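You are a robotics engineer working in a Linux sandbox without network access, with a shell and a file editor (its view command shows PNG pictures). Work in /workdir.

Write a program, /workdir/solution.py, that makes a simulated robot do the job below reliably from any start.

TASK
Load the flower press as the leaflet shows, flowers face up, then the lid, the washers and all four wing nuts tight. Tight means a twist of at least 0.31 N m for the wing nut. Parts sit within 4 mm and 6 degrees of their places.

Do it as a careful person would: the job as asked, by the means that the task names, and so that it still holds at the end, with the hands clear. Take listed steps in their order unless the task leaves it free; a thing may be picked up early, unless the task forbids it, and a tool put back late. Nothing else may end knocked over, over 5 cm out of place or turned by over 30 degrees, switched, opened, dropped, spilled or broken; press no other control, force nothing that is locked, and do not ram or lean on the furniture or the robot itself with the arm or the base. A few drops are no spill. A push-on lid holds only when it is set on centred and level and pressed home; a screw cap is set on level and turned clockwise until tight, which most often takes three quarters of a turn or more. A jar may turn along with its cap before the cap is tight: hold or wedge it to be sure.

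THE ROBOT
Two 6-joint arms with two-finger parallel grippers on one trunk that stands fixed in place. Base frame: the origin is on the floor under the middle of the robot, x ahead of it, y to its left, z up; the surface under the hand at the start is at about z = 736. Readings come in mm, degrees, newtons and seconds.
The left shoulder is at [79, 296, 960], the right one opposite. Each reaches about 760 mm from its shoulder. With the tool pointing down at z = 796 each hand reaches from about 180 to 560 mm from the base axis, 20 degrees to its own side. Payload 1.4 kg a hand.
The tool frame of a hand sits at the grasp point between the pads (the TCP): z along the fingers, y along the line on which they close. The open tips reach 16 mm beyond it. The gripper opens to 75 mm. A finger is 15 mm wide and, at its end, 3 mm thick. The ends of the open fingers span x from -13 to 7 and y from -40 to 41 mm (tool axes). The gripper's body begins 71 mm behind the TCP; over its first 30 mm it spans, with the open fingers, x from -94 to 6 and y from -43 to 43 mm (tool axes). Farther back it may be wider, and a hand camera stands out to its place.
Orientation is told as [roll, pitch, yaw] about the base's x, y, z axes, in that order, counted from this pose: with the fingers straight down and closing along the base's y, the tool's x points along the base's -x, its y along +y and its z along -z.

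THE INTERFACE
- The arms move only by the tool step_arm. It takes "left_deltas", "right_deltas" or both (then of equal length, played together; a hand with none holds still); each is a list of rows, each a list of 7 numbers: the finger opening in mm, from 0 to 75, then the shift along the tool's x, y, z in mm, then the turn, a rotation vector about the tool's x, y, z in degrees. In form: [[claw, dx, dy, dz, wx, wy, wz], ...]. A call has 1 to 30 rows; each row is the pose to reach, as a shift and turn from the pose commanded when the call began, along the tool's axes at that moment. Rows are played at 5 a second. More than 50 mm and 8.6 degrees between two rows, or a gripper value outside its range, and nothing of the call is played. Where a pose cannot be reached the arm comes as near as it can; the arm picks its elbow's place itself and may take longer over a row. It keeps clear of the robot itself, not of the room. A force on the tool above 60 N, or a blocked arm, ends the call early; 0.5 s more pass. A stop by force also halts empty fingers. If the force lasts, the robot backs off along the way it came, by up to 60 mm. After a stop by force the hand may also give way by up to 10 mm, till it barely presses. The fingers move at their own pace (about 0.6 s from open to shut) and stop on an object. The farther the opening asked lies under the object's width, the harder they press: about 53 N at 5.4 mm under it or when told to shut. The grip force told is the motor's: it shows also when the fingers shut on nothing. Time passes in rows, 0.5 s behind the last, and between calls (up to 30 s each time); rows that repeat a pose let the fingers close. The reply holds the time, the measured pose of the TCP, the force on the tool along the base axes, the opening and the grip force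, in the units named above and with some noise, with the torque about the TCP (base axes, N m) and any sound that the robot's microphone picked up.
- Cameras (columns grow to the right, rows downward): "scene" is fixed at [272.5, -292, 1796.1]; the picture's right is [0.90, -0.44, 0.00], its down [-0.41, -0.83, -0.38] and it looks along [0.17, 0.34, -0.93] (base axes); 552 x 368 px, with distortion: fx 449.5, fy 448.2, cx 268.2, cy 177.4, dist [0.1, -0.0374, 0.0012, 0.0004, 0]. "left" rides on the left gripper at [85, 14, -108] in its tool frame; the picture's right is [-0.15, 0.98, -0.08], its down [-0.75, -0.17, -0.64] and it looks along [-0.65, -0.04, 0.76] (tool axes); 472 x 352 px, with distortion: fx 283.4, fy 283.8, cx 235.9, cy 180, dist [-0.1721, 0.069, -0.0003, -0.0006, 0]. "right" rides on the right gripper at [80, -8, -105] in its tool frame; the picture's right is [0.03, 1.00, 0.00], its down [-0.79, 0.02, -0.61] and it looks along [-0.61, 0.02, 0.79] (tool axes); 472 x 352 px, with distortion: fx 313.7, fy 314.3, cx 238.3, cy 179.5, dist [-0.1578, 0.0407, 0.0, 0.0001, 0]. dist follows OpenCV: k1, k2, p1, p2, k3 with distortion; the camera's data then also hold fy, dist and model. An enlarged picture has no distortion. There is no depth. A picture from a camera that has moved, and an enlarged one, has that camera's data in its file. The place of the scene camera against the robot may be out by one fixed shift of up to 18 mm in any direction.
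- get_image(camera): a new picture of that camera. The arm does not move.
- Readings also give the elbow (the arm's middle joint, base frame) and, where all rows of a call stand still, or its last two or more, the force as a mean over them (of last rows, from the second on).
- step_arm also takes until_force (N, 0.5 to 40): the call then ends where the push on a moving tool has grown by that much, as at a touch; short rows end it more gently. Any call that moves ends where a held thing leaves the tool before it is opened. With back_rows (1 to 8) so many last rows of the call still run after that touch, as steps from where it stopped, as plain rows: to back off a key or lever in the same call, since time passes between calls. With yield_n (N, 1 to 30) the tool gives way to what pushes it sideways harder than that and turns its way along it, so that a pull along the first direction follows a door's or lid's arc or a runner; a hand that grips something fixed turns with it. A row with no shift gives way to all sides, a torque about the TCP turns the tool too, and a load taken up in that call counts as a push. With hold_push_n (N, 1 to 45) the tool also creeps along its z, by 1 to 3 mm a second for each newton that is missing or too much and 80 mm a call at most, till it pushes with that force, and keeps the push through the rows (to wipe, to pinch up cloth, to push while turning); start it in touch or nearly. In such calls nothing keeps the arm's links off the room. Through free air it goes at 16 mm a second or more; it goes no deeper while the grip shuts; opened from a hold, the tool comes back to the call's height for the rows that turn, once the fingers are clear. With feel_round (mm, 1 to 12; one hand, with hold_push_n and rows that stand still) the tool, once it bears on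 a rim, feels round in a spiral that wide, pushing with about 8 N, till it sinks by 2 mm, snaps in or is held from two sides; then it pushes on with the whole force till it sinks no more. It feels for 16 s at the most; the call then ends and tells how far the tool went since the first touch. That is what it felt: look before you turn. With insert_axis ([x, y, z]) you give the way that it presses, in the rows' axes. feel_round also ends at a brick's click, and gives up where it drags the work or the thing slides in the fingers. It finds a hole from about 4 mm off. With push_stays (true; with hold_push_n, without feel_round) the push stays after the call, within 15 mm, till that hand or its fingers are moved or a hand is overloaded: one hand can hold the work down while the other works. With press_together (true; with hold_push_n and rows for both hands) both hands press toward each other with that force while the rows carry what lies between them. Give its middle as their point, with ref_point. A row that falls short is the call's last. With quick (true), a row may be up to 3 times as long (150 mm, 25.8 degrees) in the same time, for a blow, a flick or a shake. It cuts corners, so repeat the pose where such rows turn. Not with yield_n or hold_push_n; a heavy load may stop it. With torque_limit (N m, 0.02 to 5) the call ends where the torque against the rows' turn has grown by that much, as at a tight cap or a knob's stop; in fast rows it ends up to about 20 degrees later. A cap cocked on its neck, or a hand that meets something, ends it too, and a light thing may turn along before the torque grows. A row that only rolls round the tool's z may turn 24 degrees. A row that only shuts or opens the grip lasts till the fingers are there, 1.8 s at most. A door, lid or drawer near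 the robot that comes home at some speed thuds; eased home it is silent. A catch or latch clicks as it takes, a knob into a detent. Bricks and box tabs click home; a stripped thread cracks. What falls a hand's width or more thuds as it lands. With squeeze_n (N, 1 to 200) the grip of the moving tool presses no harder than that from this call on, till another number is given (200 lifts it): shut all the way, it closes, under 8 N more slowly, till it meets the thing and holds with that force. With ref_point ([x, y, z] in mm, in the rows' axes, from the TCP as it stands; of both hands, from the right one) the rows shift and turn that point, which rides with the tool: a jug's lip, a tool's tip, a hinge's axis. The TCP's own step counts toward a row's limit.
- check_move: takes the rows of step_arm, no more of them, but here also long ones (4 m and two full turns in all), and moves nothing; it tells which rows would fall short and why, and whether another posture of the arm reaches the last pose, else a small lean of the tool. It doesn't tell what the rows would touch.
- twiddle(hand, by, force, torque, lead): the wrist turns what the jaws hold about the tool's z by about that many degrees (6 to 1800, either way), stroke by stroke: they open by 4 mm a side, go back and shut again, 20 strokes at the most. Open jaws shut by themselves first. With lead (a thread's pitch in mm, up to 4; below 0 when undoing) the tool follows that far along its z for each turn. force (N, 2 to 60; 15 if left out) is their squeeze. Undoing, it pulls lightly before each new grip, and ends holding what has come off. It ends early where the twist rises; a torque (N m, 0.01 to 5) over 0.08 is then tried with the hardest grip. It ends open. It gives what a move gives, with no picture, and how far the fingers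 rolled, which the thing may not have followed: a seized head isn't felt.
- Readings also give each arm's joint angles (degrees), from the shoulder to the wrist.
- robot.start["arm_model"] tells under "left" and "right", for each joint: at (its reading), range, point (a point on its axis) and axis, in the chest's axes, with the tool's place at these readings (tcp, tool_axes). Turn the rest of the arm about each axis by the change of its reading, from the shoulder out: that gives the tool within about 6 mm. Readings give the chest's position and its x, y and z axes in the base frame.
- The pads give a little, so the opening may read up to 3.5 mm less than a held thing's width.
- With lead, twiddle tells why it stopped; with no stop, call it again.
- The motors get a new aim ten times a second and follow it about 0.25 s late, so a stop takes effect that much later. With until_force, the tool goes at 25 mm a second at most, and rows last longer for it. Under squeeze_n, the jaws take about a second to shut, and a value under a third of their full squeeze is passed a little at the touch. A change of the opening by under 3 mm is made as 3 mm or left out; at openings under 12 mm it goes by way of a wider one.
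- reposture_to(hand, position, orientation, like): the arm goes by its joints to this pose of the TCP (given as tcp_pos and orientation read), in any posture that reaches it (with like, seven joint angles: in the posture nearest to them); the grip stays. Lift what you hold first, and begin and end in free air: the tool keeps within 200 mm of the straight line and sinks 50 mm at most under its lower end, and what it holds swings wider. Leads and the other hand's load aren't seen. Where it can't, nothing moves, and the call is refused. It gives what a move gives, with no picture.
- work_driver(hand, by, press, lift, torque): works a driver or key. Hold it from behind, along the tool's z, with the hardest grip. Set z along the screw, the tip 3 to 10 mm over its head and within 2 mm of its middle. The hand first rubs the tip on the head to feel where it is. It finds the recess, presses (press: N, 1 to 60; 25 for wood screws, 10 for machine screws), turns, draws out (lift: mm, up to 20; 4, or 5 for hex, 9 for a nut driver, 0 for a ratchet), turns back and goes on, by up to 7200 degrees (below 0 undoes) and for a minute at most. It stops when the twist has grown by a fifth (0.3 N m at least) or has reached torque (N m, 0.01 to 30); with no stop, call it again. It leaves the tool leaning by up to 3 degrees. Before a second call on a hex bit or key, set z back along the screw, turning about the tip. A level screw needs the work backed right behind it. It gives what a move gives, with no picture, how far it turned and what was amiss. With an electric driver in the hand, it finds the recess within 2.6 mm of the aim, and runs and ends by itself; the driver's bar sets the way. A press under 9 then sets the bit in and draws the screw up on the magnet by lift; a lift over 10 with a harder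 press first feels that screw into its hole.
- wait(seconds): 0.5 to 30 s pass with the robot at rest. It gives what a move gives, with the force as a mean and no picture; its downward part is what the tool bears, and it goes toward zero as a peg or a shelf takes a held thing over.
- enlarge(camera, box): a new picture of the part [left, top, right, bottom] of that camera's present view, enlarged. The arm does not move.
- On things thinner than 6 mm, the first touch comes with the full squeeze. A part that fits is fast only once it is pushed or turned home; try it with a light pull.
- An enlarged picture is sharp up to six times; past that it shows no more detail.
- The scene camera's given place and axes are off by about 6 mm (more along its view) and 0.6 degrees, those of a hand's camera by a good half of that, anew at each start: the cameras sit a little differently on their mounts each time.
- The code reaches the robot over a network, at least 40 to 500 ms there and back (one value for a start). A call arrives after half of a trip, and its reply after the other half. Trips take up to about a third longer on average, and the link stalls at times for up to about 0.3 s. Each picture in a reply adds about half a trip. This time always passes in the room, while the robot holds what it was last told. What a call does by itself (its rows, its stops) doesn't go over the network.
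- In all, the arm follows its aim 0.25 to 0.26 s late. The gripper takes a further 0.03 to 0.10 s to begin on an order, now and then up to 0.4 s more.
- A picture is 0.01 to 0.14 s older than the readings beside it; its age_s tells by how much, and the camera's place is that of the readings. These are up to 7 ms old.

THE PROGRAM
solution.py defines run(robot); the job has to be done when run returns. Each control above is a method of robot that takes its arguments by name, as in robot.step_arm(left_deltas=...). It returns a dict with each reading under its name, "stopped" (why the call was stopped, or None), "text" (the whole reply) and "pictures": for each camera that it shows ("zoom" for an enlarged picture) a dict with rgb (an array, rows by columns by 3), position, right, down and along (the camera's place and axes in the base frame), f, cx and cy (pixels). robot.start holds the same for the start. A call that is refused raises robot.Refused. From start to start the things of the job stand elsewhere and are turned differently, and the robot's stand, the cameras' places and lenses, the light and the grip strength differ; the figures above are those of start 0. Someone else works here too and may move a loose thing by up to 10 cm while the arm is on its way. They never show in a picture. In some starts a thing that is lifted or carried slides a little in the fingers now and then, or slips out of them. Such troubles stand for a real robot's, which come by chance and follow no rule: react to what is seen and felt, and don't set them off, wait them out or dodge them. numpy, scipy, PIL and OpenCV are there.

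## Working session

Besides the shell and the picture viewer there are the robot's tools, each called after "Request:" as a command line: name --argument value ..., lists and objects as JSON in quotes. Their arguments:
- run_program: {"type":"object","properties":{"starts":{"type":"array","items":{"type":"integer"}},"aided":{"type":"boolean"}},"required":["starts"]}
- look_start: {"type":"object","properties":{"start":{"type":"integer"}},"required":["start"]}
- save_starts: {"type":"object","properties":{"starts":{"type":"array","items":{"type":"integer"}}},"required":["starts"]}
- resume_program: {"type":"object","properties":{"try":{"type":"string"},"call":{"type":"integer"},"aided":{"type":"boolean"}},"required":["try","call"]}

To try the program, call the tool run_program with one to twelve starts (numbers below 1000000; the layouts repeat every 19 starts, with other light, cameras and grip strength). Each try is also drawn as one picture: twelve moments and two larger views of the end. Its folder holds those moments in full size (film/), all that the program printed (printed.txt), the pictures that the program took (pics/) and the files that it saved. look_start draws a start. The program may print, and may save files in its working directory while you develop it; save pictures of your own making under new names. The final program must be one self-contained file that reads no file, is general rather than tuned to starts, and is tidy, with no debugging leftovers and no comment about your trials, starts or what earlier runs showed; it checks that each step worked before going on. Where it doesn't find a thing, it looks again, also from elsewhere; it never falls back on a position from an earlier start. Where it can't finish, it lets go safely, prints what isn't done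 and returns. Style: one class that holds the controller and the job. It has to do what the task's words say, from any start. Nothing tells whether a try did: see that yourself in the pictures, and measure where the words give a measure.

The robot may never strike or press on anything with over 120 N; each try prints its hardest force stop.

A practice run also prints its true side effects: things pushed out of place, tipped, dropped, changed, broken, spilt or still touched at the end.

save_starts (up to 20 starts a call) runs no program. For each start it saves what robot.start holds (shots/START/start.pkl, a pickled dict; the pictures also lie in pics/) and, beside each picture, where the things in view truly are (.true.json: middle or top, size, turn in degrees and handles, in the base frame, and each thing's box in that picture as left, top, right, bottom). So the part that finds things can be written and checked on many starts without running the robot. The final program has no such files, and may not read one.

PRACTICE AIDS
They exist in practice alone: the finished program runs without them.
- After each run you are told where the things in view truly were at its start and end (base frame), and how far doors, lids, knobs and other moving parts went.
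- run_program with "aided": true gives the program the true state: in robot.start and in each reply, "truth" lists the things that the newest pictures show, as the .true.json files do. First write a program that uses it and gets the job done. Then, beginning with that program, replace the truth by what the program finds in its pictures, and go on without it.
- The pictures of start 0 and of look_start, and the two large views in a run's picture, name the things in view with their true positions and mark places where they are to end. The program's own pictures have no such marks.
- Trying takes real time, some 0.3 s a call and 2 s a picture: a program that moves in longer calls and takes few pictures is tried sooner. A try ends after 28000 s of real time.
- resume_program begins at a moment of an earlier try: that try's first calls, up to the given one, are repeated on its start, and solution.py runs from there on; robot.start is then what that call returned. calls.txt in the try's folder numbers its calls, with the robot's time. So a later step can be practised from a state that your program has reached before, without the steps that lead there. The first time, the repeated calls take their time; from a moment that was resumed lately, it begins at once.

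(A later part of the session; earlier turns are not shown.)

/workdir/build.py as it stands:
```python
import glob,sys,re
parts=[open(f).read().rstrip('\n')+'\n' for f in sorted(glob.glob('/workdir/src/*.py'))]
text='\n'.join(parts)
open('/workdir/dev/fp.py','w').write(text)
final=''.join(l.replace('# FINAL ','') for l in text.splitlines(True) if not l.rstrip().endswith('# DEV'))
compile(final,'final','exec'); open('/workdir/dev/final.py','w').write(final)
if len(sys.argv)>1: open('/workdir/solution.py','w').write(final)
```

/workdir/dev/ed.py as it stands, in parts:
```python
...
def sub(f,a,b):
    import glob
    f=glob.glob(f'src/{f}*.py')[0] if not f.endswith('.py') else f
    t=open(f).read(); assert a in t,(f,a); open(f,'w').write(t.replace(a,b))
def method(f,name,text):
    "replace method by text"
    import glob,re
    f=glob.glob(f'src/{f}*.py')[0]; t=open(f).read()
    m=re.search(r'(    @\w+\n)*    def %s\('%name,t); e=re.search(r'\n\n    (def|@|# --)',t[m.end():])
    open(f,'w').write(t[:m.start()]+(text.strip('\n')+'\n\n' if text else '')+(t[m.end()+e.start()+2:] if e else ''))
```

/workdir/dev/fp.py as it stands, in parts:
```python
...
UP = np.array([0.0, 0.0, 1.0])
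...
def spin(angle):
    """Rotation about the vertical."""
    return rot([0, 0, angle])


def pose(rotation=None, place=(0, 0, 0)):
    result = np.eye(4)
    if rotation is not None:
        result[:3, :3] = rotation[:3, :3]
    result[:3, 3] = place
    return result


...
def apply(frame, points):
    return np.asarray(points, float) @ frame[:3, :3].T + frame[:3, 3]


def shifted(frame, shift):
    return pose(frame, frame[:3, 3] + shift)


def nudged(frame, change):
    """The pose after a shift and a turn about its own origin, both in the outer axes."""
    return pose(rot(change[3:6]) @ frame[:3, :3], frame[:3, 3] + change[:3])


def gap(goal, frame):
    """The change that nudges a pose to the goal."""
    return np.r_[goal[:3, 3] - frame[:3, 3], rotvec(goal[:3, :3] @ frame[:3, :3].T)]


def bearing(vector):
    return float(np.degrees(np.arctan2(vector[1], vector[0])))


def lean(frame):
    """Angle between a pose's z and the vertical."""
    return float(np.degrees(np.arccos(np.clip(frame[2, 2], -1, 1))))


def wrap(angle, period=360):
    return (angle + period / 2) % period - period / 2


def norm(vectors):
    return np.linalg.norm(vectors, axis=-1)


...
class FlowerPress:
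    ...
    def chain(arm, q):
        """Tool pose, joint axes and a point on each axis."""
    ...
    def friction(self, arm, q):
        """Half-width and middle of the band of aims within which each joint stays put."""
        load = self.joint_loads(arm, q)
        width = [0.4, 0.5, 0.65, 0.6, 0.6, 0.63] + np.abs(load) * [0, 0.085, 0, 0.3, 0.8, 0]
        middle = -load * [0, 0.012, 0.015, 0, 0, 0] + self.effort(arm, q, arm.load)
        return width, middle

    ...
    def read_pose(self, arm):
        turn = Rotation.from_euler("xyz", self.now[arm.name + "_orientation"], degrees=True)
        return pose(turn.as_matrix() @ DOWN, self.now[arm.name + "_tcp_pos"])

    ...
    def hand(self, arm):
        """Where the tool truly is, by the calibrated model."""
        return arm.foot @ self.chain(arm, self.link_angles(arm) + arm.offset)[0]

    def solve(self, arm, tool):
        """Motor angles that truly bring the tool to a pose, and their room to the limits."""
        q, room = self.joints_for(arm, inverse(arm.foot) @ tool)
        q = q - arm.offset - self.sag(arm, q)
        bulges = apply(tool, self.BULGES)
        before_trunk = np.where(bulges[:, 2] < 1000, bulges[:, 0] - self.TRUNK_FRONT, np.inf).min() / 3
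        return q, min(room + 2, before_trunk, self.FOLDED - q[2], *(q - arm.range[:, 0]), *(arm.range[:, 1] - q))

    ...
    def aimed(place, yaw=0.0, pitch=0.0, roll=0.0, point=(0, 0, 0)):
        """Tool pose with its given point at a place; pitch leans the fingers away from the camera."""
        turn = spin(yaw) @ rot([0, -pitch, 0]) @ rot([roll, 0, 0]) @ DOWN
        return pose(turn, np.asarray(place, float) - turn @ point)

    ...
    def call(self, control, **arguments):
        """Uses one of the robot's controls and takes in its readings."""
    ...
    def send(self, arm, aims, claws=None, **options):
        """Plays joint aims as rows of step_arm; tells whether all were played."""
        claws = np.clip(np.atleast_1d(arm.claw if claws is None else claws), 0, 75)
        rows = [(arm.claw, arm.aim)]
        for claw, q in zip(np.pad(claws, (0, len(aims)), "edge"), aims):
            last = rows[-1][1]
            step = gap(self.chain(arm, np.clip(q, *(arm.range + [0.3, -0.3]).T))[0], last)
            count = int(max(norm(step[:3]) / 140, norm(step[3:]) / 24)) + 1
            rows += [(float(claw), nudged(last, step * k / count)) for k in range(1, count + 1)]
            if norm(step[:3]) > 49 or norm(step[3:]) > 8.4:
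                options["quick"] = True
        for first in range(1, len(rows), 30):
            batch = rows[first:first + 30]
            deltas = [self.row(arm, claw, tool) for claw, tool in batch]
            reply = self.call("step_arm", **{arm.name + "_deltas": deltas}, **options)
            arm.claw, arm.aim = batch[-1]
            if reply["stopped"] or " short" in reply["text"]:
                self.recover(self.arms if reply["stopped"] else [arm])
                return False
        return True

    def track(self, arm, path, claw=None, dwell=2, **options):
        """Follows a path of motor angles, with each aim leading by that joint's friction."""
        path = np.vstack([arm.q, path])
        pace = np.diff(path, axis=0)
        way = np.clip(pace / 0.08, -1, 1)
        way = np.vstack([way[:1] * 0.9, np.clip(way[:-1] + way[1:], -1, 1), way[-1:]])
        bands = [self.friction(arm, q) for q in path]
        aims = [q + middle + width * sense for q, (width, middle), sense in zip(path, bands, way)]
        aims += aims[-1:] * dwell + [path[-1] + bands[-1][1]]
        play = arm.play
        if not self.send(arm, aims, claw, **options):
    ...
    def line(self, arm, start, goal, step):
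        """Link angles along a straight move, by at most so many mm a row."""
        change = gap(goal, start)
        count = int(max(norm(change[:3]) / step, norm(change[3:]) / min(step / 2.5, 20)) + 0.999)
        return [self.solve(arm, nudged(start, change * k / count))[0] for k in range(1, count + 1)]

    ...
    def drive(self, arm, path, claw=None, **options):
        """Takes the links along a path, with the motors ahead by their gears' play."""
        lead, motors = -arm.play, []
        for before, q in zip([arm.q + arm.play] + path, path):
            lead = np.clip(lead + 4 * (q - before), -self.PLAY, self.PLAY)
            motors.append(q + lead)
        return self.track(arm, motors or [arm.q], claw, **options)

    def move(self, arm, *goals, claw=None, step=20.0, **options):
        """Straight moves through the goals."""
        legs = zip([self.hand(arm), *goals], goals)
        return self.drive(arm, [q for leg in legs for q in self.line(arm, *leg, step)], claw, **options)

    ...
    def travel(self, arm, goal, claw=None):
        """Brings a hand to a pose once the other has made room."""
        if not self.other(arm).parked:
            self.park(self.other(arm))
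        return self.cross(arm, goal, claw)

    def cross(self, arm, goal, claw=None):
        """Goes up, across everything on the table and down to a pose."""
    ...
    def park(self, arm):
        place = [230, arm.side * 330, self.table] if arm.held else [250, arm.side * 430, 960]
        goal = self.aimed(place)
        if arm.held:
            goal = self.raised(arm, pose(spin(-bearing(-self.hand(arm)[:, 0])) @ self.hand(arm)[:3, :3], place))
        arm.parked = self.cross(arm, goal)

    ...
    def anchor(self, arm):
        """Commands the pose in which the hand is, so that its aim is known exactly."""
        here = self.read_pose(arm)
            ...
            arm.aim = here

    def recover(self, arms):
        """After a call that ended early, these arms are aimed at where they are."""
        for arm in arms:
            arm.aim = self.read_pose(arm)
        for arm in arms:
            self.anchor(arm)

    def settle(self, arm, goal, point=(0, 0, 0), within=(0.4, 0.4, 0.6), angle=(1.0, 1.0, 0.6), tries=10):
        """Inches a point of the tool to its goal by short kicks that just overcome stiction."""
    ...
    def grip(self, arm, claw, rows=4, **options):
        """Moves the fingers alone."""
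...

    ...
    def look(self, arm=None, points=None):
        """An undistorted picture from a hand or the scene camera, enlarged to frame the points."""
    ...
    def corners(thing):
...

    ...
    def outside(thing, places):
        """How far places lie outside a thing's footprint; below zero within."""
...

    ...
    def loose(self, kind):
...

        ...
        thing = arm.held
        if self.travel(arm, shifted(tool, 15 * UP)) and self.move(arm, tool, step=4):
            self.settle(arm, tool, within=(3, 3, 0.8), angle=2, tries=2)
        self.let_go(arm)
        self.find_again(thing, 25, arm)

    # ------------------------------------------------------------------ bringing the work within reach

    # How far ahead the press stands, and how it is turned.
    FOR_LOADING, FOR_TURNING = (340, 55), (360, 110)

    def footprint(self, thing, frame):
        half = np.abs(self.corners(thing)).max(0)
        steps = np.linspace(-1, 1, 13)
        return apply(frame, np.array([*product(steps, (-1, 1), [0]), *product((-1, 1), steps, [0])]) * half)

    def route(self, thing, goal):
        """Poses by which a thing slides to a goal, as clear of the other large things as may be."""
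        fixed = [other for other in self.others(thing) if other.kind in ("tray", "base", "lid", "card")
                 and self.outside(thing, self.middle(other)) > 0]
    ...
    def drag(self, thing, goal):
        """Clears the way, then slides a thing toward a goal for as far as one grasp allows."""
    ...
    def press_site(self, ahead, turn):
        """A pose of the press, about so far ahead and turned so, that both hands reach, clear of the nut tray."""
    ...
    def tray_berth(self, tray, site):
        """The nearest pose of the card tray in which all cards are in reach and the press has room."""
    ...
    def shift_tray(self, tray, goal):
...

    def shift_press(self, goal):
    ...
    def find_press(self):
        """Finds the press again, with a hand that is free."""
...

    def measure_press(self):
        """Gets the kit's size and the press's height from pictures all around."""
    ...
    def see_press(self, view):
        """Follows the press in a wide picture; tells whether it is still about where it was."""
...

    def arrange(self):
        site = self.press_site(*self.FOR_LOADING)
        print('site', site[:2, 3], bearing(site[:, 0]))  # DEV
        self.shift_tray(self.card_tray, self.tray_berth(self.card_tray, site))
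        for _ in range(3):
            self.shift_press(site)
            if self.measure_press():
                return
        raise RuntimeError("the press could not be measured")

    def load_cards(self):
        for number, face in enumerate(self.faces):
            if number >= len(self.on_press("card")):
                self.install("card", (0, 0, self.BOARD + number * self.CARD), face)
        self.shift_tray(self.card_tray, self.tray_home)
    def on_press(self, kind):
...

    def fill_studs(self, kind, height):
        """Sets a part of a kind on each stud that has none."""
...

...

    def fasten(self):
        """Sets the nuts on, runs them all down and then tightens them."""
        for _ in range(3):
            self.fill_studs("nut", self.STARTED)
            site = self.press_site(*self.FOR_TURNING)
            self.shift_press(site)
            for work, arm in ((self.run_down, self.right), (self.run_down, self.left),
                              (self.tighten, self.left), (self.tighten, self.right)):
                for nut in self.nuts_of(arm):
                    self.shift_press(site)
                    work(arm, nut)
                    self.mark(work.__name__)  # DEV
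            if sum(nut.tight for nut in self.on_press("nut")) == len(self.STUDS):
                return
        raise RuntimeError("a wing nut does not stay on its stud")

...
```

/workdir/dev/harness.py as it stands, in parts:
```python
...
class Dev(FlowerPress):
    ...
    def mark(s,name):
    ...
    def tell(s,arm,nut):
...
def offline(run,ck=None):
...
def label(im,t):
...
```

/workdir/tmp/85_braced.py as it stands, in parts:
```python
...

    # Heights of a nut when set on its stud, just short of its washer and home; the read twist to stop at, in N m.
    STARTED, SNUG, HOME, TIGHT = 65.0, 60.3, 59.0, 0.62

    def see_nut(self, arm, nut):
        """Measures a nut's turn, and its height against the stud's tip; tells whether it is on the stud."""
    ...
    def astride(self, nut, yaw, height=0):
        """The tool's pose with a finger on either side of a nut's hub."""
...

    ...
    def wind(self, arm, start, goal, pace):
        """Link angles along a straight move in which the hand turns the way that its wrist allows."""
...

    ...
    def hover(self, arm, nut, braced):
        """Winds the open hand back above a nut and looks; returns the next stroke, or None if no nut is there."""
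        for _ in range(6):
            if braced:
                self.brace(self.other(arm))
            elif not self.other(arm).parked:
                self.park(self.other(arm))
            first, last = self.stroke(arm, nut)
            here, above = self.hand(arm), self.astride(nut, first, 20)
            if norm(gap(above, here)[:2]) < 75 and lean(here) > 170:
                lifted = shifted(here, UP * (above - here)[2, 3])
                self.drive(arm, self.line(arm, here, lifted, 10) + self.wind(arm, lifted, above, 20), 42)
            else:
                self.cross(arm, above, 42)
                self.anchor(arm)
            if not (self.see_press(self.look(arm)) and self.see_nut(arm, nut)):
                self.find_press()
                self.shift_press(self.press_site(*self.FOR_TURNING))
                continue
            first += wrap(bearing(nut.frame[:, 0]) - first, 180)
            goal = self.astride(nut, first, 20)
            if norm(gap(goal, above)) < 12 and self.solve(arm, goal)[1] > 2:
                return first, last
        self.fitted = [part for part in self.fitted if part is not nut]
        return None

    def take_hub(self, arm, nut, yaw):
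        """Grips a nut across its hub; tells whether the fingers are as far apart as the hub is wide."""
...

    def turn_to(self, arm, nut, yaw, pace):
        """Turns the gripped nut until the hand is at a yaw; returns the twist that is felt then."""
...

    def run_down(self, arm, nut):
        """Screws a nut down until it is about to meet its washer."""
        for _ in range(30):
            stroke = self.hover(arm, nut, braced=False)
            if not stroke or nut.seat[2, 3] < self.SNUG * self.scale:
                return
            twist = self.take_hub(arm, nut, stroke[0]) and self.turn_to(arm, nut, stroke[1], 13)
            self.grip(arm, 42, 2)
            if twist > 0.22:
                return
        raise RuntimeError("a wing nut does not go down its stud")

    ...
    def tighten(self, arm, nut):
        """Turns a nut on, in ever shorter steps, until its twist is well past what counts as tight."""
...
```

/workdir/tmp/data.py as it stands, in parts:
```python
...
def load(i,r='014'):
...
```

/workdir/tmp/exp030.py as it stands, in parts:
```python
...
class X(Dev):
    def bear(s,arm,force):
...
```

```bash
cd /workdir && python3 tmp/tw.py 030_start1 030_start2 030_start9 030_start11| cut -c1-200 | head -90
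```

```text
== 030_start1
 hub 12.1 @53 -127:0.05 -157:0.09
  z=65.85 p=[337, -21],54.3 n=215 hub 12.1 @23 -157:0.11 -157:0.05
  z=65.28 p=[337, -21],54.0 n=227 hub 12.1 @23 -157:0.06 -157:0.05
  z=64.75 p=[337, -22],54.0 n=238 hub 11.9 @24 -156:0.09 -157:0.02
  z=64.15 p=[337, -22],53.8 n=250 hub 12.1 @23 -157:0.06 -157:0.08
  z=63.7 p=[337, -21],53.6 n=261 hub 12.1 @23 -157:0.14 -157:0.05
  z=63.27 p=[335, -22],52.8 n=272 hub 12.1 @23 -157:0.07 -157:0.04
  z=62.51 p=[335, -22],52.5 n=285 hub 12.3 @23 -157:0.07 -157:0.09
  z=62.08 p=[335, -22],52.4 n=297 hub 12.1 @23 -157:0.1 -158:0.04
  z=61.62 p=[335, -22],52.4 n=308 hub 12.1 @22 -157:0.08
  z=61.24 p=[335, -22],52.2 n=318 hub 12.1 @23 -157:0.09 -157:0.07
  z=60.6 p=[334, -22],52.0 n=329 hub 12.1 @23 -157:0.04 -158:0.05
  z=60.02 p=[334, -22],51.7 n=340 hub 12.1 @23 -37:0.03 -94:0.08 -146:0.08 -158:0.08
  z=59.44 p=[334, -22],51.4 n=357 hub 12.1 @23 -37:0.16 -80:0.09 -131:0.1 -158:0.09 DRAG DRAG DRAG DRAG DRAG DRAG
== 030_start2

== 030_start9
 hub 12.5 @84 -71:0.05
  z=66.51 p=[335, -12],54.4 n=185 hub 12.4 @110 -70:0.08 -71:0.02
  z=66.04 p=[336, -13],53.9 n=197 hub 12.4 @110 -70:0.07 -71:0.03
  z=65.48 p=[336, -13],53.9 n=209 hub 12.2 @110 -70:0.07 -71:0.08
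  z=65.03 p=[336, -13],53.9 n=219 hub 12.2 @110 -70:0.03 -71:0.07
  z=64.35 p=[336, -13],53.8 n=229 hub 12.1 @111 -69:0.06 -71:0.02
  z=63.97 p=[336, -13],53.5 n=239 hub 12.2 @111 -69:0.04 -71:0.02
  z=63.31 p=[336, -13],53.3 n=250 hub 12.4 @110 -70:0.04 -71:0.03
  z=62.81 p=[336, -14],53.2 n=261 hub 12.5 @109 -71:0.05 -71:0.03
  z=62.09 p=[336, -14],53.1 n=272 hub 12.2 @109 -71:0.04 -71:0.04
  z=61.66 p=[336, -14],53.0 n=283 hub 12.6 @110 -70:0.06 -71:0.06
  z=61.26 p=[336, -14],52.5 n=294 hub 12.5 @109 -71:0.07 -71:0.01
  z=60.85 p=[336, -14],52.2 n=306 hub 12.2 @109 -71:0.05
  z=60.16 p=[336, -15],52.1 n=317 hub 12.4 @110 50:0.08 -2:0.06 -56:0.1 -71:0.06
  z=59.73 p=[336, -15],51.9 n=334 hub 12.5 @109 49:0. -11:0.28 -41:0.31 -67:0.35 -71:0.34 DRAG
  z=59.38 p=[361, -5],-70.0 n=382
  z=59.44 p=[361, -3],-69.8 n=385 hub 12.4 @71 11:0.07 -42:0.08 -61:0.05 DRAG no nut 0.33 no nut 0.33 no nut 0.34 no nut 0.34 no nut 0.33
CK end 468 t=836 real=945
== 030_start11
 hub 12.2 @-52 -158:0.1
  z=64.4 p=[316, -4],55.0 n=263 hub 12.2 @22 -158:0.08 -158:0.05
  z=64.01 p=[316, -4],54.4 n=274 hub 12.0 @24 -156:0.09 -158:0.04
  z=63.57 p=[316, -4],54.3 n=284 hub 12.2 @25 -155:0.04 -158:0.05
  z=63.17 p=[316, -4],53.6 n=294 hub 12.3 @22 -158:0.08
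  z=62.42 p=[314, -3],52.6 n=304 hub 12.2 @24 -156:0.12 -158:0.07
  z=61.96 p=[313, -4],52.0 n=316 hub 12.2 @22 -158:0.06
  z=61.61 p=[313, -4],51.4 n=328 hub 12.0 @24 -156:0.1 -158:0.07
  z=61.26 p=[312, -4],50.8 n=338 hub 12.0 @21 -158:0.08
  z=60.69 p=[313, -4],50.5 n=349 hub 12.0 @24 -156:0.08 -158:0.
  z=59.99 p=[311, -5],49.8 n=359 hub 12.2 @21 -39:0.03 -96:0. -156:0.07 -158:0.04
  z=59.39 p=[312, -4],49.8 n=375 hub 12.2 @24 -36:0.11 -84:0.08 -136:0.08 -159:0.11 DRAG DRAG DRAG DRAG DRAG DRAG
```

```bash
cd /workdir && cat tmp/a10.py; python3 tmp/a10.py 029_start0 | cut -c1-220 | tail -70
```

```text
import sys,re; sys.path.insert(0,'/workdir/dev')
from harness import *
for run in sys.argv[1:]:
    V=views(run); txt=open(f'runs/{run}/log.txt').read(); sc=float(re.findall(r'measure \S+ \S+ (\S+)',txt)[-1]); print('==',run,'%.3f'%sc); out=[]
    for m in re.finditer(r'   nut [\d.]+ \[(.*?)\] (\S+) press \[(.*?)\] (\S+) (\d+)',txt):
        p=np.array(m[1].split(),float); n=int(m[5]); v=V[n]; T=v.truth+V[n-1].truth
        w=np.array(m[3].split(),float)+spin(float(m[4]))@p*sc
        near=lambda k:min([t for t in T if k in t['name'] and 'tray' not in t['name']],key=lambda t:norm(np.array(t['centre'][:2])-w[:2]),default=None)
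        N,B,W=near('nut'),near('base'),near('washer')
        f=lambda t:np.mean([*t['foot_top_z'],t['centre'][2]])
        if not B: continue
        b=f(B)-37*sc
        out.append('%.2f:%.2f'%(p[2],(f(N)-b)/sc-9)+('/w%.2f'%((f(W)-b)/sc+1.5) if W and W['centre'][2]>780 else ''))
    print(' '.join(o for o in out if float(o[:5])<60.5))
== 029_start0 0.993
60.20:59.88/w59.64 60.02:59.88/w59.64 60.25:64.91/w59.64 60.25:59.88/w59.64 60.36:59.88/w59.64 59.80:59.88/w59.64 59.27:59.88/w59.64 59.27:59.88/w58.97 59.17:59.88/w58.97 60.19:59.88/w59.64 59.79:59.88/w59.64 59.33:58.87
```

```bash
cd /workdir && cat > tmp/m1.py <<'E'
import sys; sys.path.insert(0,'/workdir/dev')
from harness import *
s=offline('029_start0',1232)
def sweep(arm,p):
    yaws=bearing(p-arm.shoulder)+np.arange(135,-136,-3)
    ok=np.array([s.solve(arm,s.aimed(p,y,point=(0,0,18.5)))[1]>8 for y in yaws])
    l,n=ndimage.label(ok); return max([0]+[(l==k).sum() for k in range(1,n+1)])*3-3,n
for arm in s.arms:
    print(arm.name,'y:',list(range(-140,181,40)))
    for x in range(230,460,20):
        print(x,' '.join('%4d%s'%(a,'*' if n>1 else ' ') for a,n in [sweep(arm,np.array([x,y,s.table+62.])) for y in range(-140,181,40)]))
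import glob
for r in sorted(glob.glob('runs/028_*')+glob.glob('runs/029_*')):
    r=r.split('/')[1]
    cks=[int(l.split()[-3]) for l in open(f'runs/{r}/log.txt') if l.startswith('CK') and ('washer' in l or 'lid' in l or 'load_cards' in l)]
    if not cks: continue
    s=offline(r,cks[-1]); a=s.press.frame; b=s.press_site(*s.FOR_TURNING)
    room=min(s.outside(t,s.footprint(s.press,b)).min() for t in s.loose('tray'))
    print(r,'now',a[:2,3].round(),round(bearing(a[:,0])),'site',b[:2,3],round(bearing(b[:,0])),'room %.0f'%room,'tray',s.parts_tray.frame[:2,3].round(),round(bearing(s.parts_tray.frame[:,0])))
E
python3 tmp/m1.py
```

```text
left y: [-140, -100, -60, -20, 20, 60, 100, 140, 180]
230   60    60    57    60    57    60    57    57    60 
250   81   105   108   114   117   117   117   117   117 
270   63   153   156   162   165   171   174   180   192 
290   48*  174*  177*  180   186   192   198   204   213 
310   36*  225   228   228   231   231   231   231   234 
330   24*   75*  228   228   231   231   231   231   231 
350    9*   54*  228   228   228   231   231   231   231 
370   -3    36*  105*  228   228   231   231   231   231 
390   -3    21*   63*  228   228   228   231   231   231 
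410   -3     3*   42*  225   228   228   228   231   231 
430   -3    -3    24*   63*  228   228   228   228   231 
450   -3    -3     3*   39*   84*  228   228   228   228 
right y: [-140, -100, -60, -20, 20, 60, 100, 140, 180]
230   57    57    60    57    60    57    60    60    15 
250  117   117   117   117   117   114   111    84    21 
270  186   180   174   168   165   162   159    63    12 
290  210   201   195   189   186   183   180    48     0 
310  231   228   228   228   228   228   228    36*   -3 
330  231   228   228   228   228   228    75*   21*   -3 
350  228   228   228   228   228   228    54*    9*   -3 
370  228   228   228   228   228    99*   36*   -3    -3 
390  228   228   228   228   228    63*   18*   -3    -3 
410  228   228   228   228   105*   42*    3    -3    -3 
430  228   228   228   228    60*   21*   -3    -3    -3 
450  228   228   228    78*   36*    3*   -3    -3    -3 
028_start0 now [337.  -1.] 55 site [340. -10.] 100 room 22 tray [ 543. -134.] -2
028_start1 now [342. -12.] 54 site [360. -10.] 110 room 50 tray [ 536. -215.] 18
028_start2 now [342.  -3.] 57 site [360.  90.] 110 room 24 tray [ 523. -161.] -14
028_start3 now [342.  -4.] 56 site [360.  30.] 110 room 26 tray [ 560. -156.] 14
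028_start4 now [345.  -3.] 56 site [355.  10.] 110 room 22 tray [ 514. -207.] 0
028_start5 now [345.  -8.] 55 site [360. -10.] 110 room 27 tray [ 579. -183.] 11
028_start6 now [375.  48.] 62 site [360.   0.] 110 room 23 tray [ 495. -217.] 2
028_start8 now [346. -13.] 52 site [360. -10.] 110 room 29 tray [ 567. -209.] 3
029_start0 now [336.   2.] 55 site [340. -10.] 100 room 22 tray [ 543. -134.] -2
029_start10 now [345.  -8.] 57 site [360. -10.] 110 room 45 tray [ 560. -223.] 11
029_start11 now [314.  -5.] 55 site [330. -10.] 100 room 23 tray [535. -85.] -4
029_start12 now [327.  69.] -126 site [330. -10.] 100 room 16 tray [538. -92.] 1
029_start13 now [322.  40.] 54 site [360.  70.] 110 room 27 tray [ 502. -161.] -3
029_start14 now [349. -35.] -136 site [360. -10.] 110 room -13 tray [ 600. -297.] 10
029_start16 now [339.  46.] 60 site [330. -10.] 100 room 24 tray [539. -94.] 3
029_start18 now [343.  66.] 60 site [360. 120.] 110 room 20 tray [ 523. -104.] 1
029_start7 now [351. -13.] 49 site [360. -10.] 110 room 12 tray [ 572. -242.] 17
029_start9 now [342.  -7.] 56 site [360. -10.] 110 room 33 tray [ 543. -203.] 11
```

```bash
cd /workdir && cat > tmp/m2.py <<'E'
import sys; sys.path.insert(0,'/workdir/dev')
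from harness import *
s=offline('029_start0',1232); arm=s.right
print(arm.range)
def goals(P,slants,pitches):
    frame = P @ pose(spin(90 - 90 * arm.side * np.sign(P[1, 0])))
    place = apply(frame, np.array([58, -48, 56]) * s.scale - [0, 4.5, 0])
    if slants is None: slants=[np.clip(wrap(78 * arm.side - bearing(frame[:, 0])), -45, -3)]
    return [(s.aimed(place, bearing(frame[:, 0]) + sl, p, point=(7, 0, 16)),sl,p) for sl in slants for p in pitches]
for yaw in (80,90,100,110,120):
    print('yaw',yaw)
    for x in (310,330,360):
        row=''
        for y in (-40,-10,20,60,90,120):
            P=pose(spin(yaw),[x,y,s.table])
            a=s.solve(arm,goals(P,None,[-50])[0][0])
            b=max((s.solve(arm,g)[1],sl,p) for g,sl,p in goals(P,range(-45,0,6),[-50]))
            c=max((s.solve(arm,g)[1],sl,p) for g,sl,p in goals(P,range(-45,0,6),[-42]))
            row+=' | %3.0f %3.0f(%3d) %3.0f'%(a[1],b[0],b[1],c[0])
        print(x,row)
P=pose(spin(100),[330,60,s.table]); print(s.solve(arm,goals(P,None,[-50])[0][0]))
P=pose(spin(90),[360,0,s.table]); print(s.solve(arm,goals(P,None,[-50])[0][0]))
E
python3 tmp/m2.py
```

```text
[[-148.  173.]
 [ -88.  118.]
 [   2.  175.]
 [ -88.   88.]
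 [   2.  178.]
 [-118.  118.]]
yaw 80
310  | -13 -13( -3) -12 | -22 -22( -3) -21 | -30 -30( -3) -29 | -38 -37(-45) -32 | -42 -37(-45) -32 | -45 -37(-45) -32
330  |  -9  -9( -3)  -9 | -20 -20( -3) -18 | -27 -27( -3) -26 | -35 -35( -3) -33 | -39 -36(-45) -35 | -43 -35(-45) -33
360  |  -7  -7( -3)  -6 | -16 -16( -3) -15 | -24 -24( -3) -22 | -31 -31( -3) -29 | -36 -36( -3) -34 | -39 -39( -3) -37
yaw 90
310  |  -1  -1( -3)  -0 |  -2  -2( -3)  -1 | -11 -11( -3) -10 | -21 -21( -3) -19 | -26 -26( -3) -24 | -31 -31( -3) -29
330  |   4   4( -3)   5 |   1   1( -3)   1 |  -8  -8( -3)  -7 | -18 -18( -3) -16 | -24 -24( -3) -21 | -28 -28( -3) -26
360  |  11  11( -3)  12 |   4   4( -3)   4 |  -5  -5( -3)  -4 | -14 -14( -3) -12 | -20 -20( -3) -18 | -25 -25( -3) -22
yaw 100
310  |  13  13( -3)  12 |  12  12( -3)  12 |  10  10( -3)   9 |  -1  -1( -3)  -1 |  -9  -9( -3)  -7 | -14 -14( -3) -12
330  |  18  18( -3)  17 |  17  17( -3)  17 |  12  12( -3)  11 |   1   1( -3)   2 |  -6  -6( -3)  -4 | -12 -12( -3) -10
360  |  26  26( -3)  25 |  24  24( -3)  21 |  15  15( -3)  14 |   5   5( -3)   5 |  -2  -2( -3)  -1 |  -8  -8( -3)  -6
yaw 110
310  |  21  24( -3)  23 |  21  24( -3)  23 |  20  24( -3)  23 |  10  18( -3)  17 |   3  11( -3)  10 |  -4   4( -3)   5
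330  |  27  30( -3)  30 |  26  30( -3)  30 |  24  30( -3)  28 |  12  21( -3)  19 |   5  13( -3)  13 |  -1   7( -3)   7
360  |  36  38( -3)  39 |  34  37( -3)  37 |  26  34( -3)  30 |  16  24( -3)  22 |   9  17( -3)  16 |   2  10( -3)  10
yaw 120
310  |  26  33( -3)  32 |  24  33( -3)  32 |  24  33( -3)  32 |  13  33( -3)  32 |   5  30( -3)  27 |  -1  23( -3)  21
330  |  31  39( -3)  38 |  30  39( -3)  38 |  26  37( -3)  38 |  15  36( -3)  35 |   8  32( -3)  29 |   1  25( -3)  24
360  |  37  39( -9)  46 |  36  38( -3)  44 |  28  38( -3)  45 |  18  36( -3)  37 |  11  35( -3)  32 |   5  29( -3)  27
(array([ 25.45,  35.44, 139.16, -15.52,  41.41, 115.42]), np.float64(1.1462198100466736))
(array([ 15.59,  33.15, 146.37, -20.42,  41.68, 115.49]), np.float64(1.0791576706116786))
```

```bash
cd /workdir && cat > tmp/m3.py <<'E'
import sys; sys.path.insert(0,'/workdir/dev'); sys.path.insert(0,'/workdir/tmp')
from harness import *
import glob
def site(s):
    fixed=[s.parts_tray]; ch=[]
    for x,y,yaw in product(range(330,375,5),range(-40,90,10),range(100,125,5)):
        P=pose(spin(yaw),[x,y,s.table]); studs=apply(P,[(*p,0) for p in s.STUDS])
        room=min(s.outside(t,s.footprint(s.press,P)).min() for t in fixed)
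        st=max(norm((w-s.arms[int(p[0]<0)].shoulder)[:2]) for w,p in zip(studs,s.STUDS))
        f=np.maximum([297-studs[:,0].min(),st-460,y-7*(yaw-98)],0).sum()
        ch.append((abs(x-355)+abs(y)/2+2*abs(yaw-120)+4*max(15-room,0)+20*f,x,y,yaw,round(room),round(f)))
    return min(ch)
for r in sorted(glob.glob('runs/028_*')+glob.glob('runs/029_*')):
    r=r.split('/')[1]
    cks=[int(l.split()[-3]) for l in open(f'runs/{r}/log.txt') if l.startswith('CK') and ('arrange' in l or 'know' in l)]
    if not cks: continue
    s=offline(r,cks[-1])
    print(r,site(s),'tray',s.parts_tray.frame[:2,3].round(),round(bearing(s.parts_tray.frame[:,0])), np.abs(s.corners(s.parts_tray)).max(0).round())
print(s.right.shoulder, s.STUDS)
E
python3 tmp/m3.py
```

```text
028_start0 (np.float64(45.0), 340, 0, 105, 16, 0) tray [ 543. -134.] -2 [122. 124.  14.]
028_start1 (np.float64(0.0), 355, 0, 120, 54, 0) tray [ 536. -214.] 18 [125. 125.  14.]
028_start2 (np.float64(63.99489749660938), 335, 0, 100, 14, 0) tray [ 522. -161.] -14 [128. 131.  14.]
028_start3 (np.float64(10.0), 355, 20, 120, 20, 0) tray [ 560. -156.] 14 [128. 129.  14.]
028_start4 (np.float64(5.0), 350, 0, 120, 16, 0) tray [ 514. -207.] 0 [120. 121.  14.]
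028_start5 (np.float64(0.0), 355, 0, 120, 45, 0) tray [ 579. -183.] 11 [117. 119.  14.]
028_start6 (np.float64(0.0), 355, 0, 120, 22, 0) tray [ 495. -218.] 2 [118. 119.  14.]
028_start8 (np.float64(0.0), 355, 0, 120, 46, 0) tray [ 566. -208.] 4 [120. 121.  14.]
029_start0 (np.float64(45.0), 340, 0, 105, 17, 0) tray [ 543. -134.] -2 [122. 124.  14.]
029_start10 (np.float64(0.0), 355, 0, 120, 55, 0) tray [ 560. -221.] 11 [126. 126.  14.]
029_start11 (np.float64(59.77277291936127), 340, 0, 100, 14, 0) tray [534. -83.] -4 [124. 125.  14.]
029_start12 (np.float64(74.31675242365031), 335, 0, 100, 11, 0) tray [538. -92.] 1 [129. 130.  14.]
029_start13 (np.float64(58.01419511747835), 345, 50, 115, 13, 0) tray [ 501. -161.] -3 [126. 126.  14.]
029_start14 (np.float64(0.0), 355, 0, 120, 147, 0) tray [ 599. -298.] 10 [118. 122.  14.]
029_start15 (np.float64(5.0), 350, 0, 120, 18, 0) tray [ 563. -136.] -8 [129. 129.  14.]
029_start16 (np.float64(58.5481509811201), 340, 0, 100, 14, 0) tray [539. -94.] 3 [126. 127.  14.]
029_start17 (np.float64(48.83870772541604), 345, 40, 115, 15, 0) tray [ 512. -135.] -20 [118. 118.  14.]
029_start18 (np.float64(112.81835119142454), 335, 0, 100, 2, 0) tray [ 523. -104.] 1 [127. 130.  14.]
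029_start7 (np.float64(0.0), 355, 0, 120, 84, 0) tray [ 572. -243.] 17 [127. 127.  14.]
029_start9 (np.float64(0.0), 355, 0, 120, 46, 0) tray [ 544. -204.] 11 [117. 118.  14.]
[  60. -300.  960.] [[ 52.1   29.05]
 [-52.1  -29.05]
 [ 52.1  -29.05]
 [-52.1   29.05]]
```

```bash
cd /workdir && cat > tmp/m4.py <<'E'
import sys; sys.path.insert(0,'/workdir/dev')
from harness import *
s=offline('029_start0',1232)
for arm,y in ((s.left,40),(s.right,-40)):
  for x in (285,300,315):
    p=np.array([x,y,s.table+62.]); f=bearing(p-arm.shoulder)
    print(arm.name,x)
    for F in (0,8,15):
        row=''
        for d in (-110,-100,-90,-80,-60,-30,0,30,60,80,90,100,110):
            q,room=s.solve(arm,s.aimed(p,f+d,point=(0,0,18.5)))
            arm.load=np.r_[0,0,-F,0,0,0.]
            aim=s.chain(arm,q+s.friction(arm,q)[1])[0]; arm.load=np.zeros(6)
            b=apply(aim,s.BULGES); row+=' %4.0f'%(np.where(b[:,2]<1000,b[:,0],1e9).min())
        print('  F',F,row)
E
python3 tmp/m4.py; grep -h '^  \[' runs/030_start*/log.txt | cut -c1-250 | head; grep -h VARIANT runs/030_start*/log.txt | tr '\n' ' '; grep -h '^  \[' runs/029_start*/log.txt | grep -i short | cut -c1-330 | head
```

```text
left 285
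  F 0   177  176  178  183  203  220  232  259  265  246  238  231  227
  F 8   169  168  171  177  199  217  231  258  263  242  234  226  221
  F 15   162  162  165  172  195  214  230  257  261  239  230  221  215
left 300
  F 0   191  191  194  200  221  235  249  276  278  259  252  245  241
  F 8   183  183  187  194  216  232  247  275  276  256  247  240  235
  F 15   176  176  181  188  212  229  246  274  274  252  243  235  228
left 315
  F 0   206  206  210  216  238  250  265  293  291  273  265  260  256
  F 8   197  198  202  210  233  247  264  292  289  269  261  254  249
  F 15   190  191  196  204  229  244  262  291  286  265  256  248  242
right 285
  F 0   228  234  241  250  271  258  235  226  205  186  182  181  183
  F 8   223  230  238  248  271  259  235  223  201  181  176  174  175
  F 15   219  226  236  246  270  258  234  221  197  176  170  168  168
right 300
  F 0   242  247  255  263  284  275  251  241  222  203  198  196  197
  F 8   237  243  252  261  283  275  251  239  218  197  191  189  189
  F 15   232  240  249  259  282  275  250  236  214  192  185  182  182
right 315
  F 0   256  261  268  277  297  292  267  256  239  219  213  211  212
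  F 8   251  257  265  274  296  292  267  254  235  213  207  203  204
  F 15   246  253  262  272  295  291  266  251  231  208  201  197  196
VARIANT 20 0 VARIANT 12 0 VARIANT 20 1 VARIANT 30 0 VARIANT 20 0 VARIANT 12 1 VARIANT 20 1 VARIANT 30 1 VARIANT 30 1 VARIANT 12 1   [1277 step_arm] ["right hand out of reach, approached as far as the arm can: row 20 (row 20: the arm would meet the robot's body; short by 9.0 mm and 0.0 degrees)"]
  [1281 step_arm] ["right hand out of reach, approached as far as the arm can: row 2 (row 2: the arm would meet the robot's body; short by 13.0 mm and 1.0 degrees)"]
  [1106 step_arm] ["right hand out of reach, approached as far as the arm can: row 11 (row 11: the arm would meet the robot's body; short by 4.0 mm and 4.0 degrees)"]
  [1108 step_arm] ["right hand out of reach, approached as far as the arm can: row 2 (row 2: the arm would meet the robot's body; short by 6.0 mm and 2.0 degrees)"]
  [1110 step_arm] ["right hand out of reach, approached as far as the arm can: row 2 (row 2: the arm would meet the robot's body; short by 8.0 mm and 2.0 degrees)"]
  [1112 step_arm] ["right hand out of reach, approached as far as the arm can: row 2 (row 2: the arm would meet the robot's body; short by 8.0 mm and 2.0 degrees)"]
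  [1114 step_arm] ["right hand out of reach, approached as far as the arm can: row 2 (row 2: the arm would meet the robot's body; short by 9.0 mm and 3.0 degrees)"]
  [1116 step_arm] ["right hand out of reach, approached as far as the arm can: row 2 (row 2: the arm would meet the robot's body; short by 13.0 mm and 4.0 degrees)"]
  [1118 step_arm] ["right hand out of reach, approached as far as the arm can: row 2 (row 2: the arm would meet the robot's body; short by 11.0 mm and 4.0 degrees)"]
  [1120 step_arm] ["right hand out of reach, approached as far as the arm can: row 2 (row 2: the arm would meet the robot's body; short by 15.0 mm and 5.0 degrees)"]
```

```bash
cd /workdir && cat dev/ed.py && cat > tmp/e1.py <<'E'
import sys; sys.path.insert(0,'/workdir/dev')
from ed import *
sub('20','''            reply = self.call("step_arm", **{arm.name + "_deltas": deltas}, **options)
            arm.claw, arm.aim = batch[-1]
            if reply["stopped"] or " short" in reply["text"]:
                self.recover(self.arms if reply["stopped"] else [arm])
                return False
        return True
''','''            arm.claw, arm.aim = batch[-1]
            if not self.play(**{arm.name + "_deltas": deltas}, **options):
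                return False
        return True

    def play(self, **arguments):
        """Calls step_arm and tells whether it went through; if not, the arms are aimed at where they are."""
        reply = self.call("step_arm", **arguments)
        astray = [arm for arm in self.arms
                  if reply["stopped"] or (" short" in reply["text"] and arm.name + "_deltas" in arguments)]
        for arm in astray:
            arm.aim = self.read_pose(arm)
        for arm in astray:
            self.anchor(arm)
        return not astray
''')
sub('20','''    def recover(self, arms):
        """After a call that ended early, these arms are aimed at where they are."""
        for arm in arms:
            arm.aim = self.read_pose(arm)
        for arm in arms:
            self.anchor(arm)

''','')
sub('70','''    # How far ahead the press stands, and how it is turned.
    FOR_LOADING, FOR_TURNING = (340, 55), (360, 110)

''','')
method('70','press_site','''    def room_at(self, site):
        """How far the press would stand from the tray of parts and from a loose lid."""
        fixed = [thing for thing in self.things if thing.kind in ("tray", "lid") and thing is not self.card_tray]
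        return min(self.outside(thing, self.footprint(self.press, site)).min() for thing in fixed)

    def loading_site(self):
        """A pose of the press in which both hands can set parts on it."""
        choices = []
        for x, y, yaw in product(range(310, 350, 5), range(-60, 130, 10), (45, 55, 62)):
            site = pose(spin(yaw), [x, y, self.table])
            cost = 2 * abs(x - 340) + abs(y + 10) + 2 * abs(yaw - 55)
            choices.append((cost + 8 * max(22 - self.room_at(site), 0), site))
        return min(choices, key=lambda pair: pair[0])[1]

    def turning_site(self):
        """A pose of the press in which each hand can turn two nuts while the other one braces."""
        shoulders = np.where(self.STUDS[:, :1] > 0, self.left.shoulder[:2], self.right.shoulder[:2])
        choices = []
        for x, y, yaw in product(range(330, 375, 5), range(-40, 90, 10), range(100, 125, 5)):
            site, studs = pose(spin(yaw), [x, y, self.table]), self.STUDS @ spin(yaw)[:2, :2].T + [x, y]
            faults = [297 - studs[:, 0].min(), norm(studs - shoulders).max() - 460, y - 7 * (yaw - 98)]
            cost = abs(x - 355) + abs(y) / 2 + 2 * abs(yaw - 120) + 20 * np.maximum(faults, 0).sum()
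            choices.append((cost + 4 * max(12 - self.room_at(site), 0), site))
        return min(choices, key=lambda pair: pair[0])[1]
''')
method('70','shift_press','''    def shift_press(self, site, placed):
        """Slides the press toward a site, with either end first, until it is placed well enough."""
        for _ in range(7):
            if placed():
                return
            self.drag(self.press, site @ pose(spin(180 * (site[:, 0] @ self.press.frame[:, 0] < 0))))
            self.find_press()
        raise RuntimeError("the press could not be slid within reach")
''')
method('90','arrange','''    def arrange(self):
        def placed():
            off = gap(site, self.press.frame)
            return norm(off[:2]) < 25 and abs(wrap(off[5], 180)) < 10

        site = self.loading_site()
        print('site', site[:2, 3], bearing(site[:, 0]))  # DEV
        self.shift_tray(self.card_tray, self.tray_berth(self.card_tray, site))
        for _ in range(3):
            self.shift_press(site, placed)
            if self.measure_press():
                return
        raise RuntimeError("the press could not be measured")
''')
method('90','nuts_of','''    def slack_nuts(self, axis):
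        """The nuts on the press that are not yet tight, the farthest along an axis first."""
        nuts = [nut for nut in self.on_press("nut") if not nut.tight]
        return sorted(nuts, key=lambda nut: -(self.press.frame @ nut.seat)[axis, 3])
''')
method('90','fasten','''    def fasten(self):
        """Sets the nuts on, runs them all down and then tightens them."""
        for _ in range(3):
            self.fill_studs("nut", self.STARTED)
            for nut in self.slack_nuts(0):
                self.run_down(nut)
                self.mark("run_down")  # DEV
            for nut in self.slack_nuts(1):
                self.tighten(nut)
                self.mark("tighten")  # DEV
            if sum(nut.tight for nut in self.on_press("nut")) == len(self.STUDS):
                return
        raise RuntimeError("a wing nut does not stay on its stud")
''')
method('85','stroke','''    def sweep(self, arm, nut):
        """The yaws from which and to which a hand can turn a nut."""
        def limit(step):
            yaws = bearing(self.press.frame[:3, 3] - arm.shoulder) + step * np.arange(60)
            return next((yaw for yaw in yaws if self.solve(arm, self.astride(nut, yaw + step))[1] < 6), yaws[0])

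        return limit(3), limit(-3)
''')
method('85','brace','''    def bracing(self, arm):
        """The tool's pose with shut fingers beside the end of the press, which then cannot turn along with a nut."""
        frame = self.press.frame @ pose(spin(90 - 90 * arm.side * np.sign(self.press.frame[1, 0])))
        place = apply(frame, np.array([58, -48, 56]) * self.scale - [0, 4.5, 0])
        slant = np.clip(wrap(10 + 68 * arm.side - bearing(frame[:, 0])), -45, -3)
        return self.aimed(place, bearing(frame[:, 0]) + slant, -50, point=(7, 0, 16))

    def yielding(self, arm):
        """The way in which a hand's end of the press goes when the press turns along with a nut."""
        return -self.press.frame[:3, 1] * arm.side * np.sign(self.press.frame[1, 0])

    def brace(self, arm):
        goal = self.bracing(arm)
        if norm(gap(goal, self.hand(arm))[:3]) > 15:
            self.travel(arm, shifted(goal, 12 * self.yielding(arm)), 0)
        if norm(gap(goal, self.hand(arm))[:3]) > 3:
            self.move(arm, goal, step=3)

    def arm_for(self, nut):
        return self.left if nut.seat[0, 3] * self.press.frame[1, 0] > 0 else self.right

    def can_turn(self, nut, braced):
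        """Whether the press stands so that a nut can be given half a turn, if need be against the other hand."""
        arm, other = self.arm_for(nut), self.other(self.arm_for(nut))
        crosswise = abs(wrap(bearing(self.press.frame[:, 0]) - 103, 180)) < 25
        if braced and not (crosswise and self.solve(other, self.bracing(other))[1] > 3):
            return False
        return np.subtract(*self.sweep(arm, nut)) > 192
''')
method('85','hover','''    def hover(self, nut, braced):
        """Winds an open hand back above a nut and looks; returns the arm and the yaws of its next stroke,
        or None if no nut is there."""
        for _ in range(6):
            if not self.can_turn(nut, braced):
                self.shift_press(self.turning_site(), lambda: self.can_turn(nut, braced))
            arm = self.arm_for(nut)
            if braced:
                self.brace(self.other(arm))
            elif not self.other(arm).parked:
                self.park(self.other(arm))
            most, last = self.sweep(arm, nut)
            wings = most + 15 - (most + 15 - bearing((self.press.frame @ nut.seat)[:, 0])) % 180
            here, above = self.hand(arm), self.astride(nut, min(wings, most), 20)
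            if norm(gap(above, here)[:2]) < 75 and lean(here) > 170:
                lifted = shifted(here, UP * (above - here)[2, 3])
                self.drive(arm, self.line(arm, here, lifted, 10) + self.wind(arm, lifted, above, 20), 42)
            else:
                self.cross(arm, above, 42)
                self.anchor(arm)
            if not (self.see_press(self.look(arm)) and self.see_nut(arm, nut)):
                self.find_press()
                continue
            wings += wrap(bearing(nut.frame[:, 0]) - wings, 180)
            if wings < most + 18 and norm(gap(self.astride(nut, min(wings, most), 20), above)) < 12:
                return arm, min(wings, most), last
        self.fitted = [part for part in self.fitted if part is not nut]
        return None
''')
method('85','run_down','''    def bear(self, arm, weight, twist=0.0):
        """Lets the hand on a nut hold the press down, and take up a twist together with the hand that braces."""
        push, rows = self.yielding(self.other(arm)) * twist / 0.12, {}
        arm.load, self.other(arm).load = np.r_[push - weight * UP, -twist * UP], np.r_[-push, 0, 0, 0]
        for each in self.arms:
            aim = self.chain(each, np.clip(each.q + self.friction(each, each.q)[1], *(each.range + [0.3, -0.3]).T))[0]
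            tools = [nudged(each.aim, gap(aim, each.aim) * share) for share in (0.35, 0.7, 1)]
            rows[each.name + "_deltas"] = [self.row(each, each.claw, tool) for tool in tools]
            each.aim = aim
        self.play(quick=True, **rows)

    def run_down(self, nut):
        """Screws a nut down until it is about to meet its washer."""
        for _ in range(30):
            stroke, twist = self.hover(nut, braced=False), 0.0
            if not stroke or nut.seat[2, 3] < self.SNUG * self.scale:
                return
            arm, first, last = stroke
            if self.take_hub(arm, nut, first):
                self.bear(arm, self.WEIGHT)
                twist = self.turn_to(arm, nut, last, 13)
                self.bear(arm, 0)
            self.grip(arm, 42, 2)
            if twist > 0.22:
                return
        raise RuntimeError("a wing nut does not go down its stud")
''')
method('85','lean_in','')
method('85','tighten','''    def tighten(self, nut):
        """Turns a nut on in ever shorter steps, until its twist has risen steeply by more than counts as tight."""
        peak, enough = 0.0, self.TIGHT
        for _ in range(16):
            stroke, twist = self.hover(nut, braced=True), peak
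            if not stroke:
                return
            arm, yaw, last = stroke
            if self.take_hub(arm, nut, yaw):
                while yaw > last and peak <= enough:
                    if not arm.load.any() or peak - 0.2 > -arm.load[5]:
                        self.bear(arm, self.WEIGHT, max(peak - 0.12, 0))
                    step = np.clip(70 * (self.TIGHT - peak), 6, 45)
                    yaw = max(last, yaw - step)
                    before, twist = twist, self.turn_to(arm, nut, yaw, 7)
                    self.tell(arm, nut)  # DEV
                    peak = max(peak, twist)
                    if twist < min(before + step / 250, 0.45):
                        enough = max(enough, twist + 0.35)
                self.bear(arm, 0)
            self.grip(arm, 42, 2)
            if peak > enough:
                nut.tight, peak = nut.seat[2, 3] < (self.SNUG + 0.7) * self.scale, 0.0
                if nut.tight:
                    return
        raise RuntimeError("a wing nut does not get tight")
''')
sub('85','''    # Heights of a nut when set on its stud, just short of its washer and home; the read twist to stop at, in N m.
    STARTED, SNUG, HOME, TIGHT = 65.0, 60.3, 59.0, 0.62
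''','''    STARTED, SNUG = 65.0, 60.3  # height of a nut when set on its stud, and just short of its washer
    WEIGHT = 13.0  # N with which the turning hand holds the press down
    TIGHT = 0.62  # N m: the least twist to be read at the end, since the reading includes the wrist's friction
''')
E
python3 tmp/e1.py && python3 build.py && grep -n "recover\|press_site\|FOR_\|HOME\|lean_in\|shift_press" src/*.py; cat dev/mock.py
```

```text
import os; os.chdir('/workdir')
def sub(f,a,b):
    import glob
    f=glob.glob(f'src/{f}*.py')[0] if not f.endswith('.py') else f
    t=open(f).read(); assert a in t,(f,a); open(f,'w').write(t.replace(a,b))
def method(f,name,text):
    "replace method by text"
    import glob,re
    f=glob.glob(f'src/{f}*.py')[0]; t=open(f).read()
    m=re.search(r'(    @\w+\n)*    def %s\('%name,t); e=re.search(r'\n\n    (def|@|# --)',t[m.end():])
    open(f,'w').write(t[:m.start()]+(text.strip('\n')+'\n\n' if text else '')+(t[m.end()+e.start()+2:] if e else ''))
src/70_arrange.py:110:    def shift_press(self, site, placed):
src/85_screw.py:89:                self.shift_press(self.turning_site(), lambda: self.can_turn(nut, braced))
src/90_job.py:24:            self.shift_press(site, placed)
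from harness import *
class Mock:
    class Refused(Exception): pass
    def __init__(m,s): m.s=s; m.aim={a.name:a.aim for a in s.arms}; m.q={a.name:a.q.copy() for a in s.arms}; m.t=s.now['time_s']; m.claw={a.name:a.claw for a in s.arms}; m.rows=0; m.trace=[]
    def reply(m):
        s=m.s; r=dict(s.now); r['stopped']=None; r['text']=''; r['time_s']=m.t; r.pop('truth',None)
        for a in s.arms:
            q=m.q[a.name]; T=s.chain(a,q)[0]; j=np.zeros(7); j[JOINTS]=q
            r[a.name+'_joint angles']=j.round(1).tolist(); r[a.name+'_tcp_pos']=T[:3,3].round(1).tolist()
            r[a.name+'_orientation']=Rotation.from_matrix(T[:3,:3]@DOWN).as_euler('xyz',degrees=True).round(1).tolist()
            r[a.name+'_opening']=m.width(a); r[a.name+'_ft_torque']=[0,0,m.twist(a)]
        return r
    def width(m,a): return m.claw[a.name]
    def twist(m,a): return 0.05
    def moved(m,a,T0,T1): pass
    def step_arm(m,quick=False,**k):
        s=m.s
        for a in s.arms:
            rows=k.get(a.name+'_deltas')
            if not rows: continue
            assert 1<=len(rows)<=30
            R=np.array(rows); assert np.isfinite(R).all(); D=np.diff(np.vstack([np.zeros(7),R]),axis=0)
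            base=m.aim[a.name]
            for r in rows:
                new=base@pose(rot(r[4:]),r[1:4]); g=gap(new,m.aim[a.name]); f=3 if quick else 1
                assert norm(g[:3])<=50*f and norm(g[3:])<=8.6*f,(g,quick)
                m.aim[a.name]=new; m.claw[a.name]=r[0]
                qa=s.joints_for(a,new)[0]; q=m.q[a.name]; w,mid=s.friction(a,q)
                q1=np.clip(q,qa-mid-w,qa-mid+w); m.q[a.name]=q1
                H=lambda q:a.foot@s.chain(a,q+s.sag(a,q)+a.offset)[0]
                m.moved(a,H(q),H(q1)); m.trace.append((s.n,a.name,H(q1),m.width(a),q1))
            n=len(rows)
        m.t+=0.2*n+0.5+0.3; m.rows+=n
        return m.reply()
    def wait(m,seconds): m.t+=seconds; return m.reply()
    def reposture_to(m,hand,**k):
        a=getattr(m.s,hand); m.aim[hand]=m.s.chain(a,m.q[hand])[0]; return m.reply()
```

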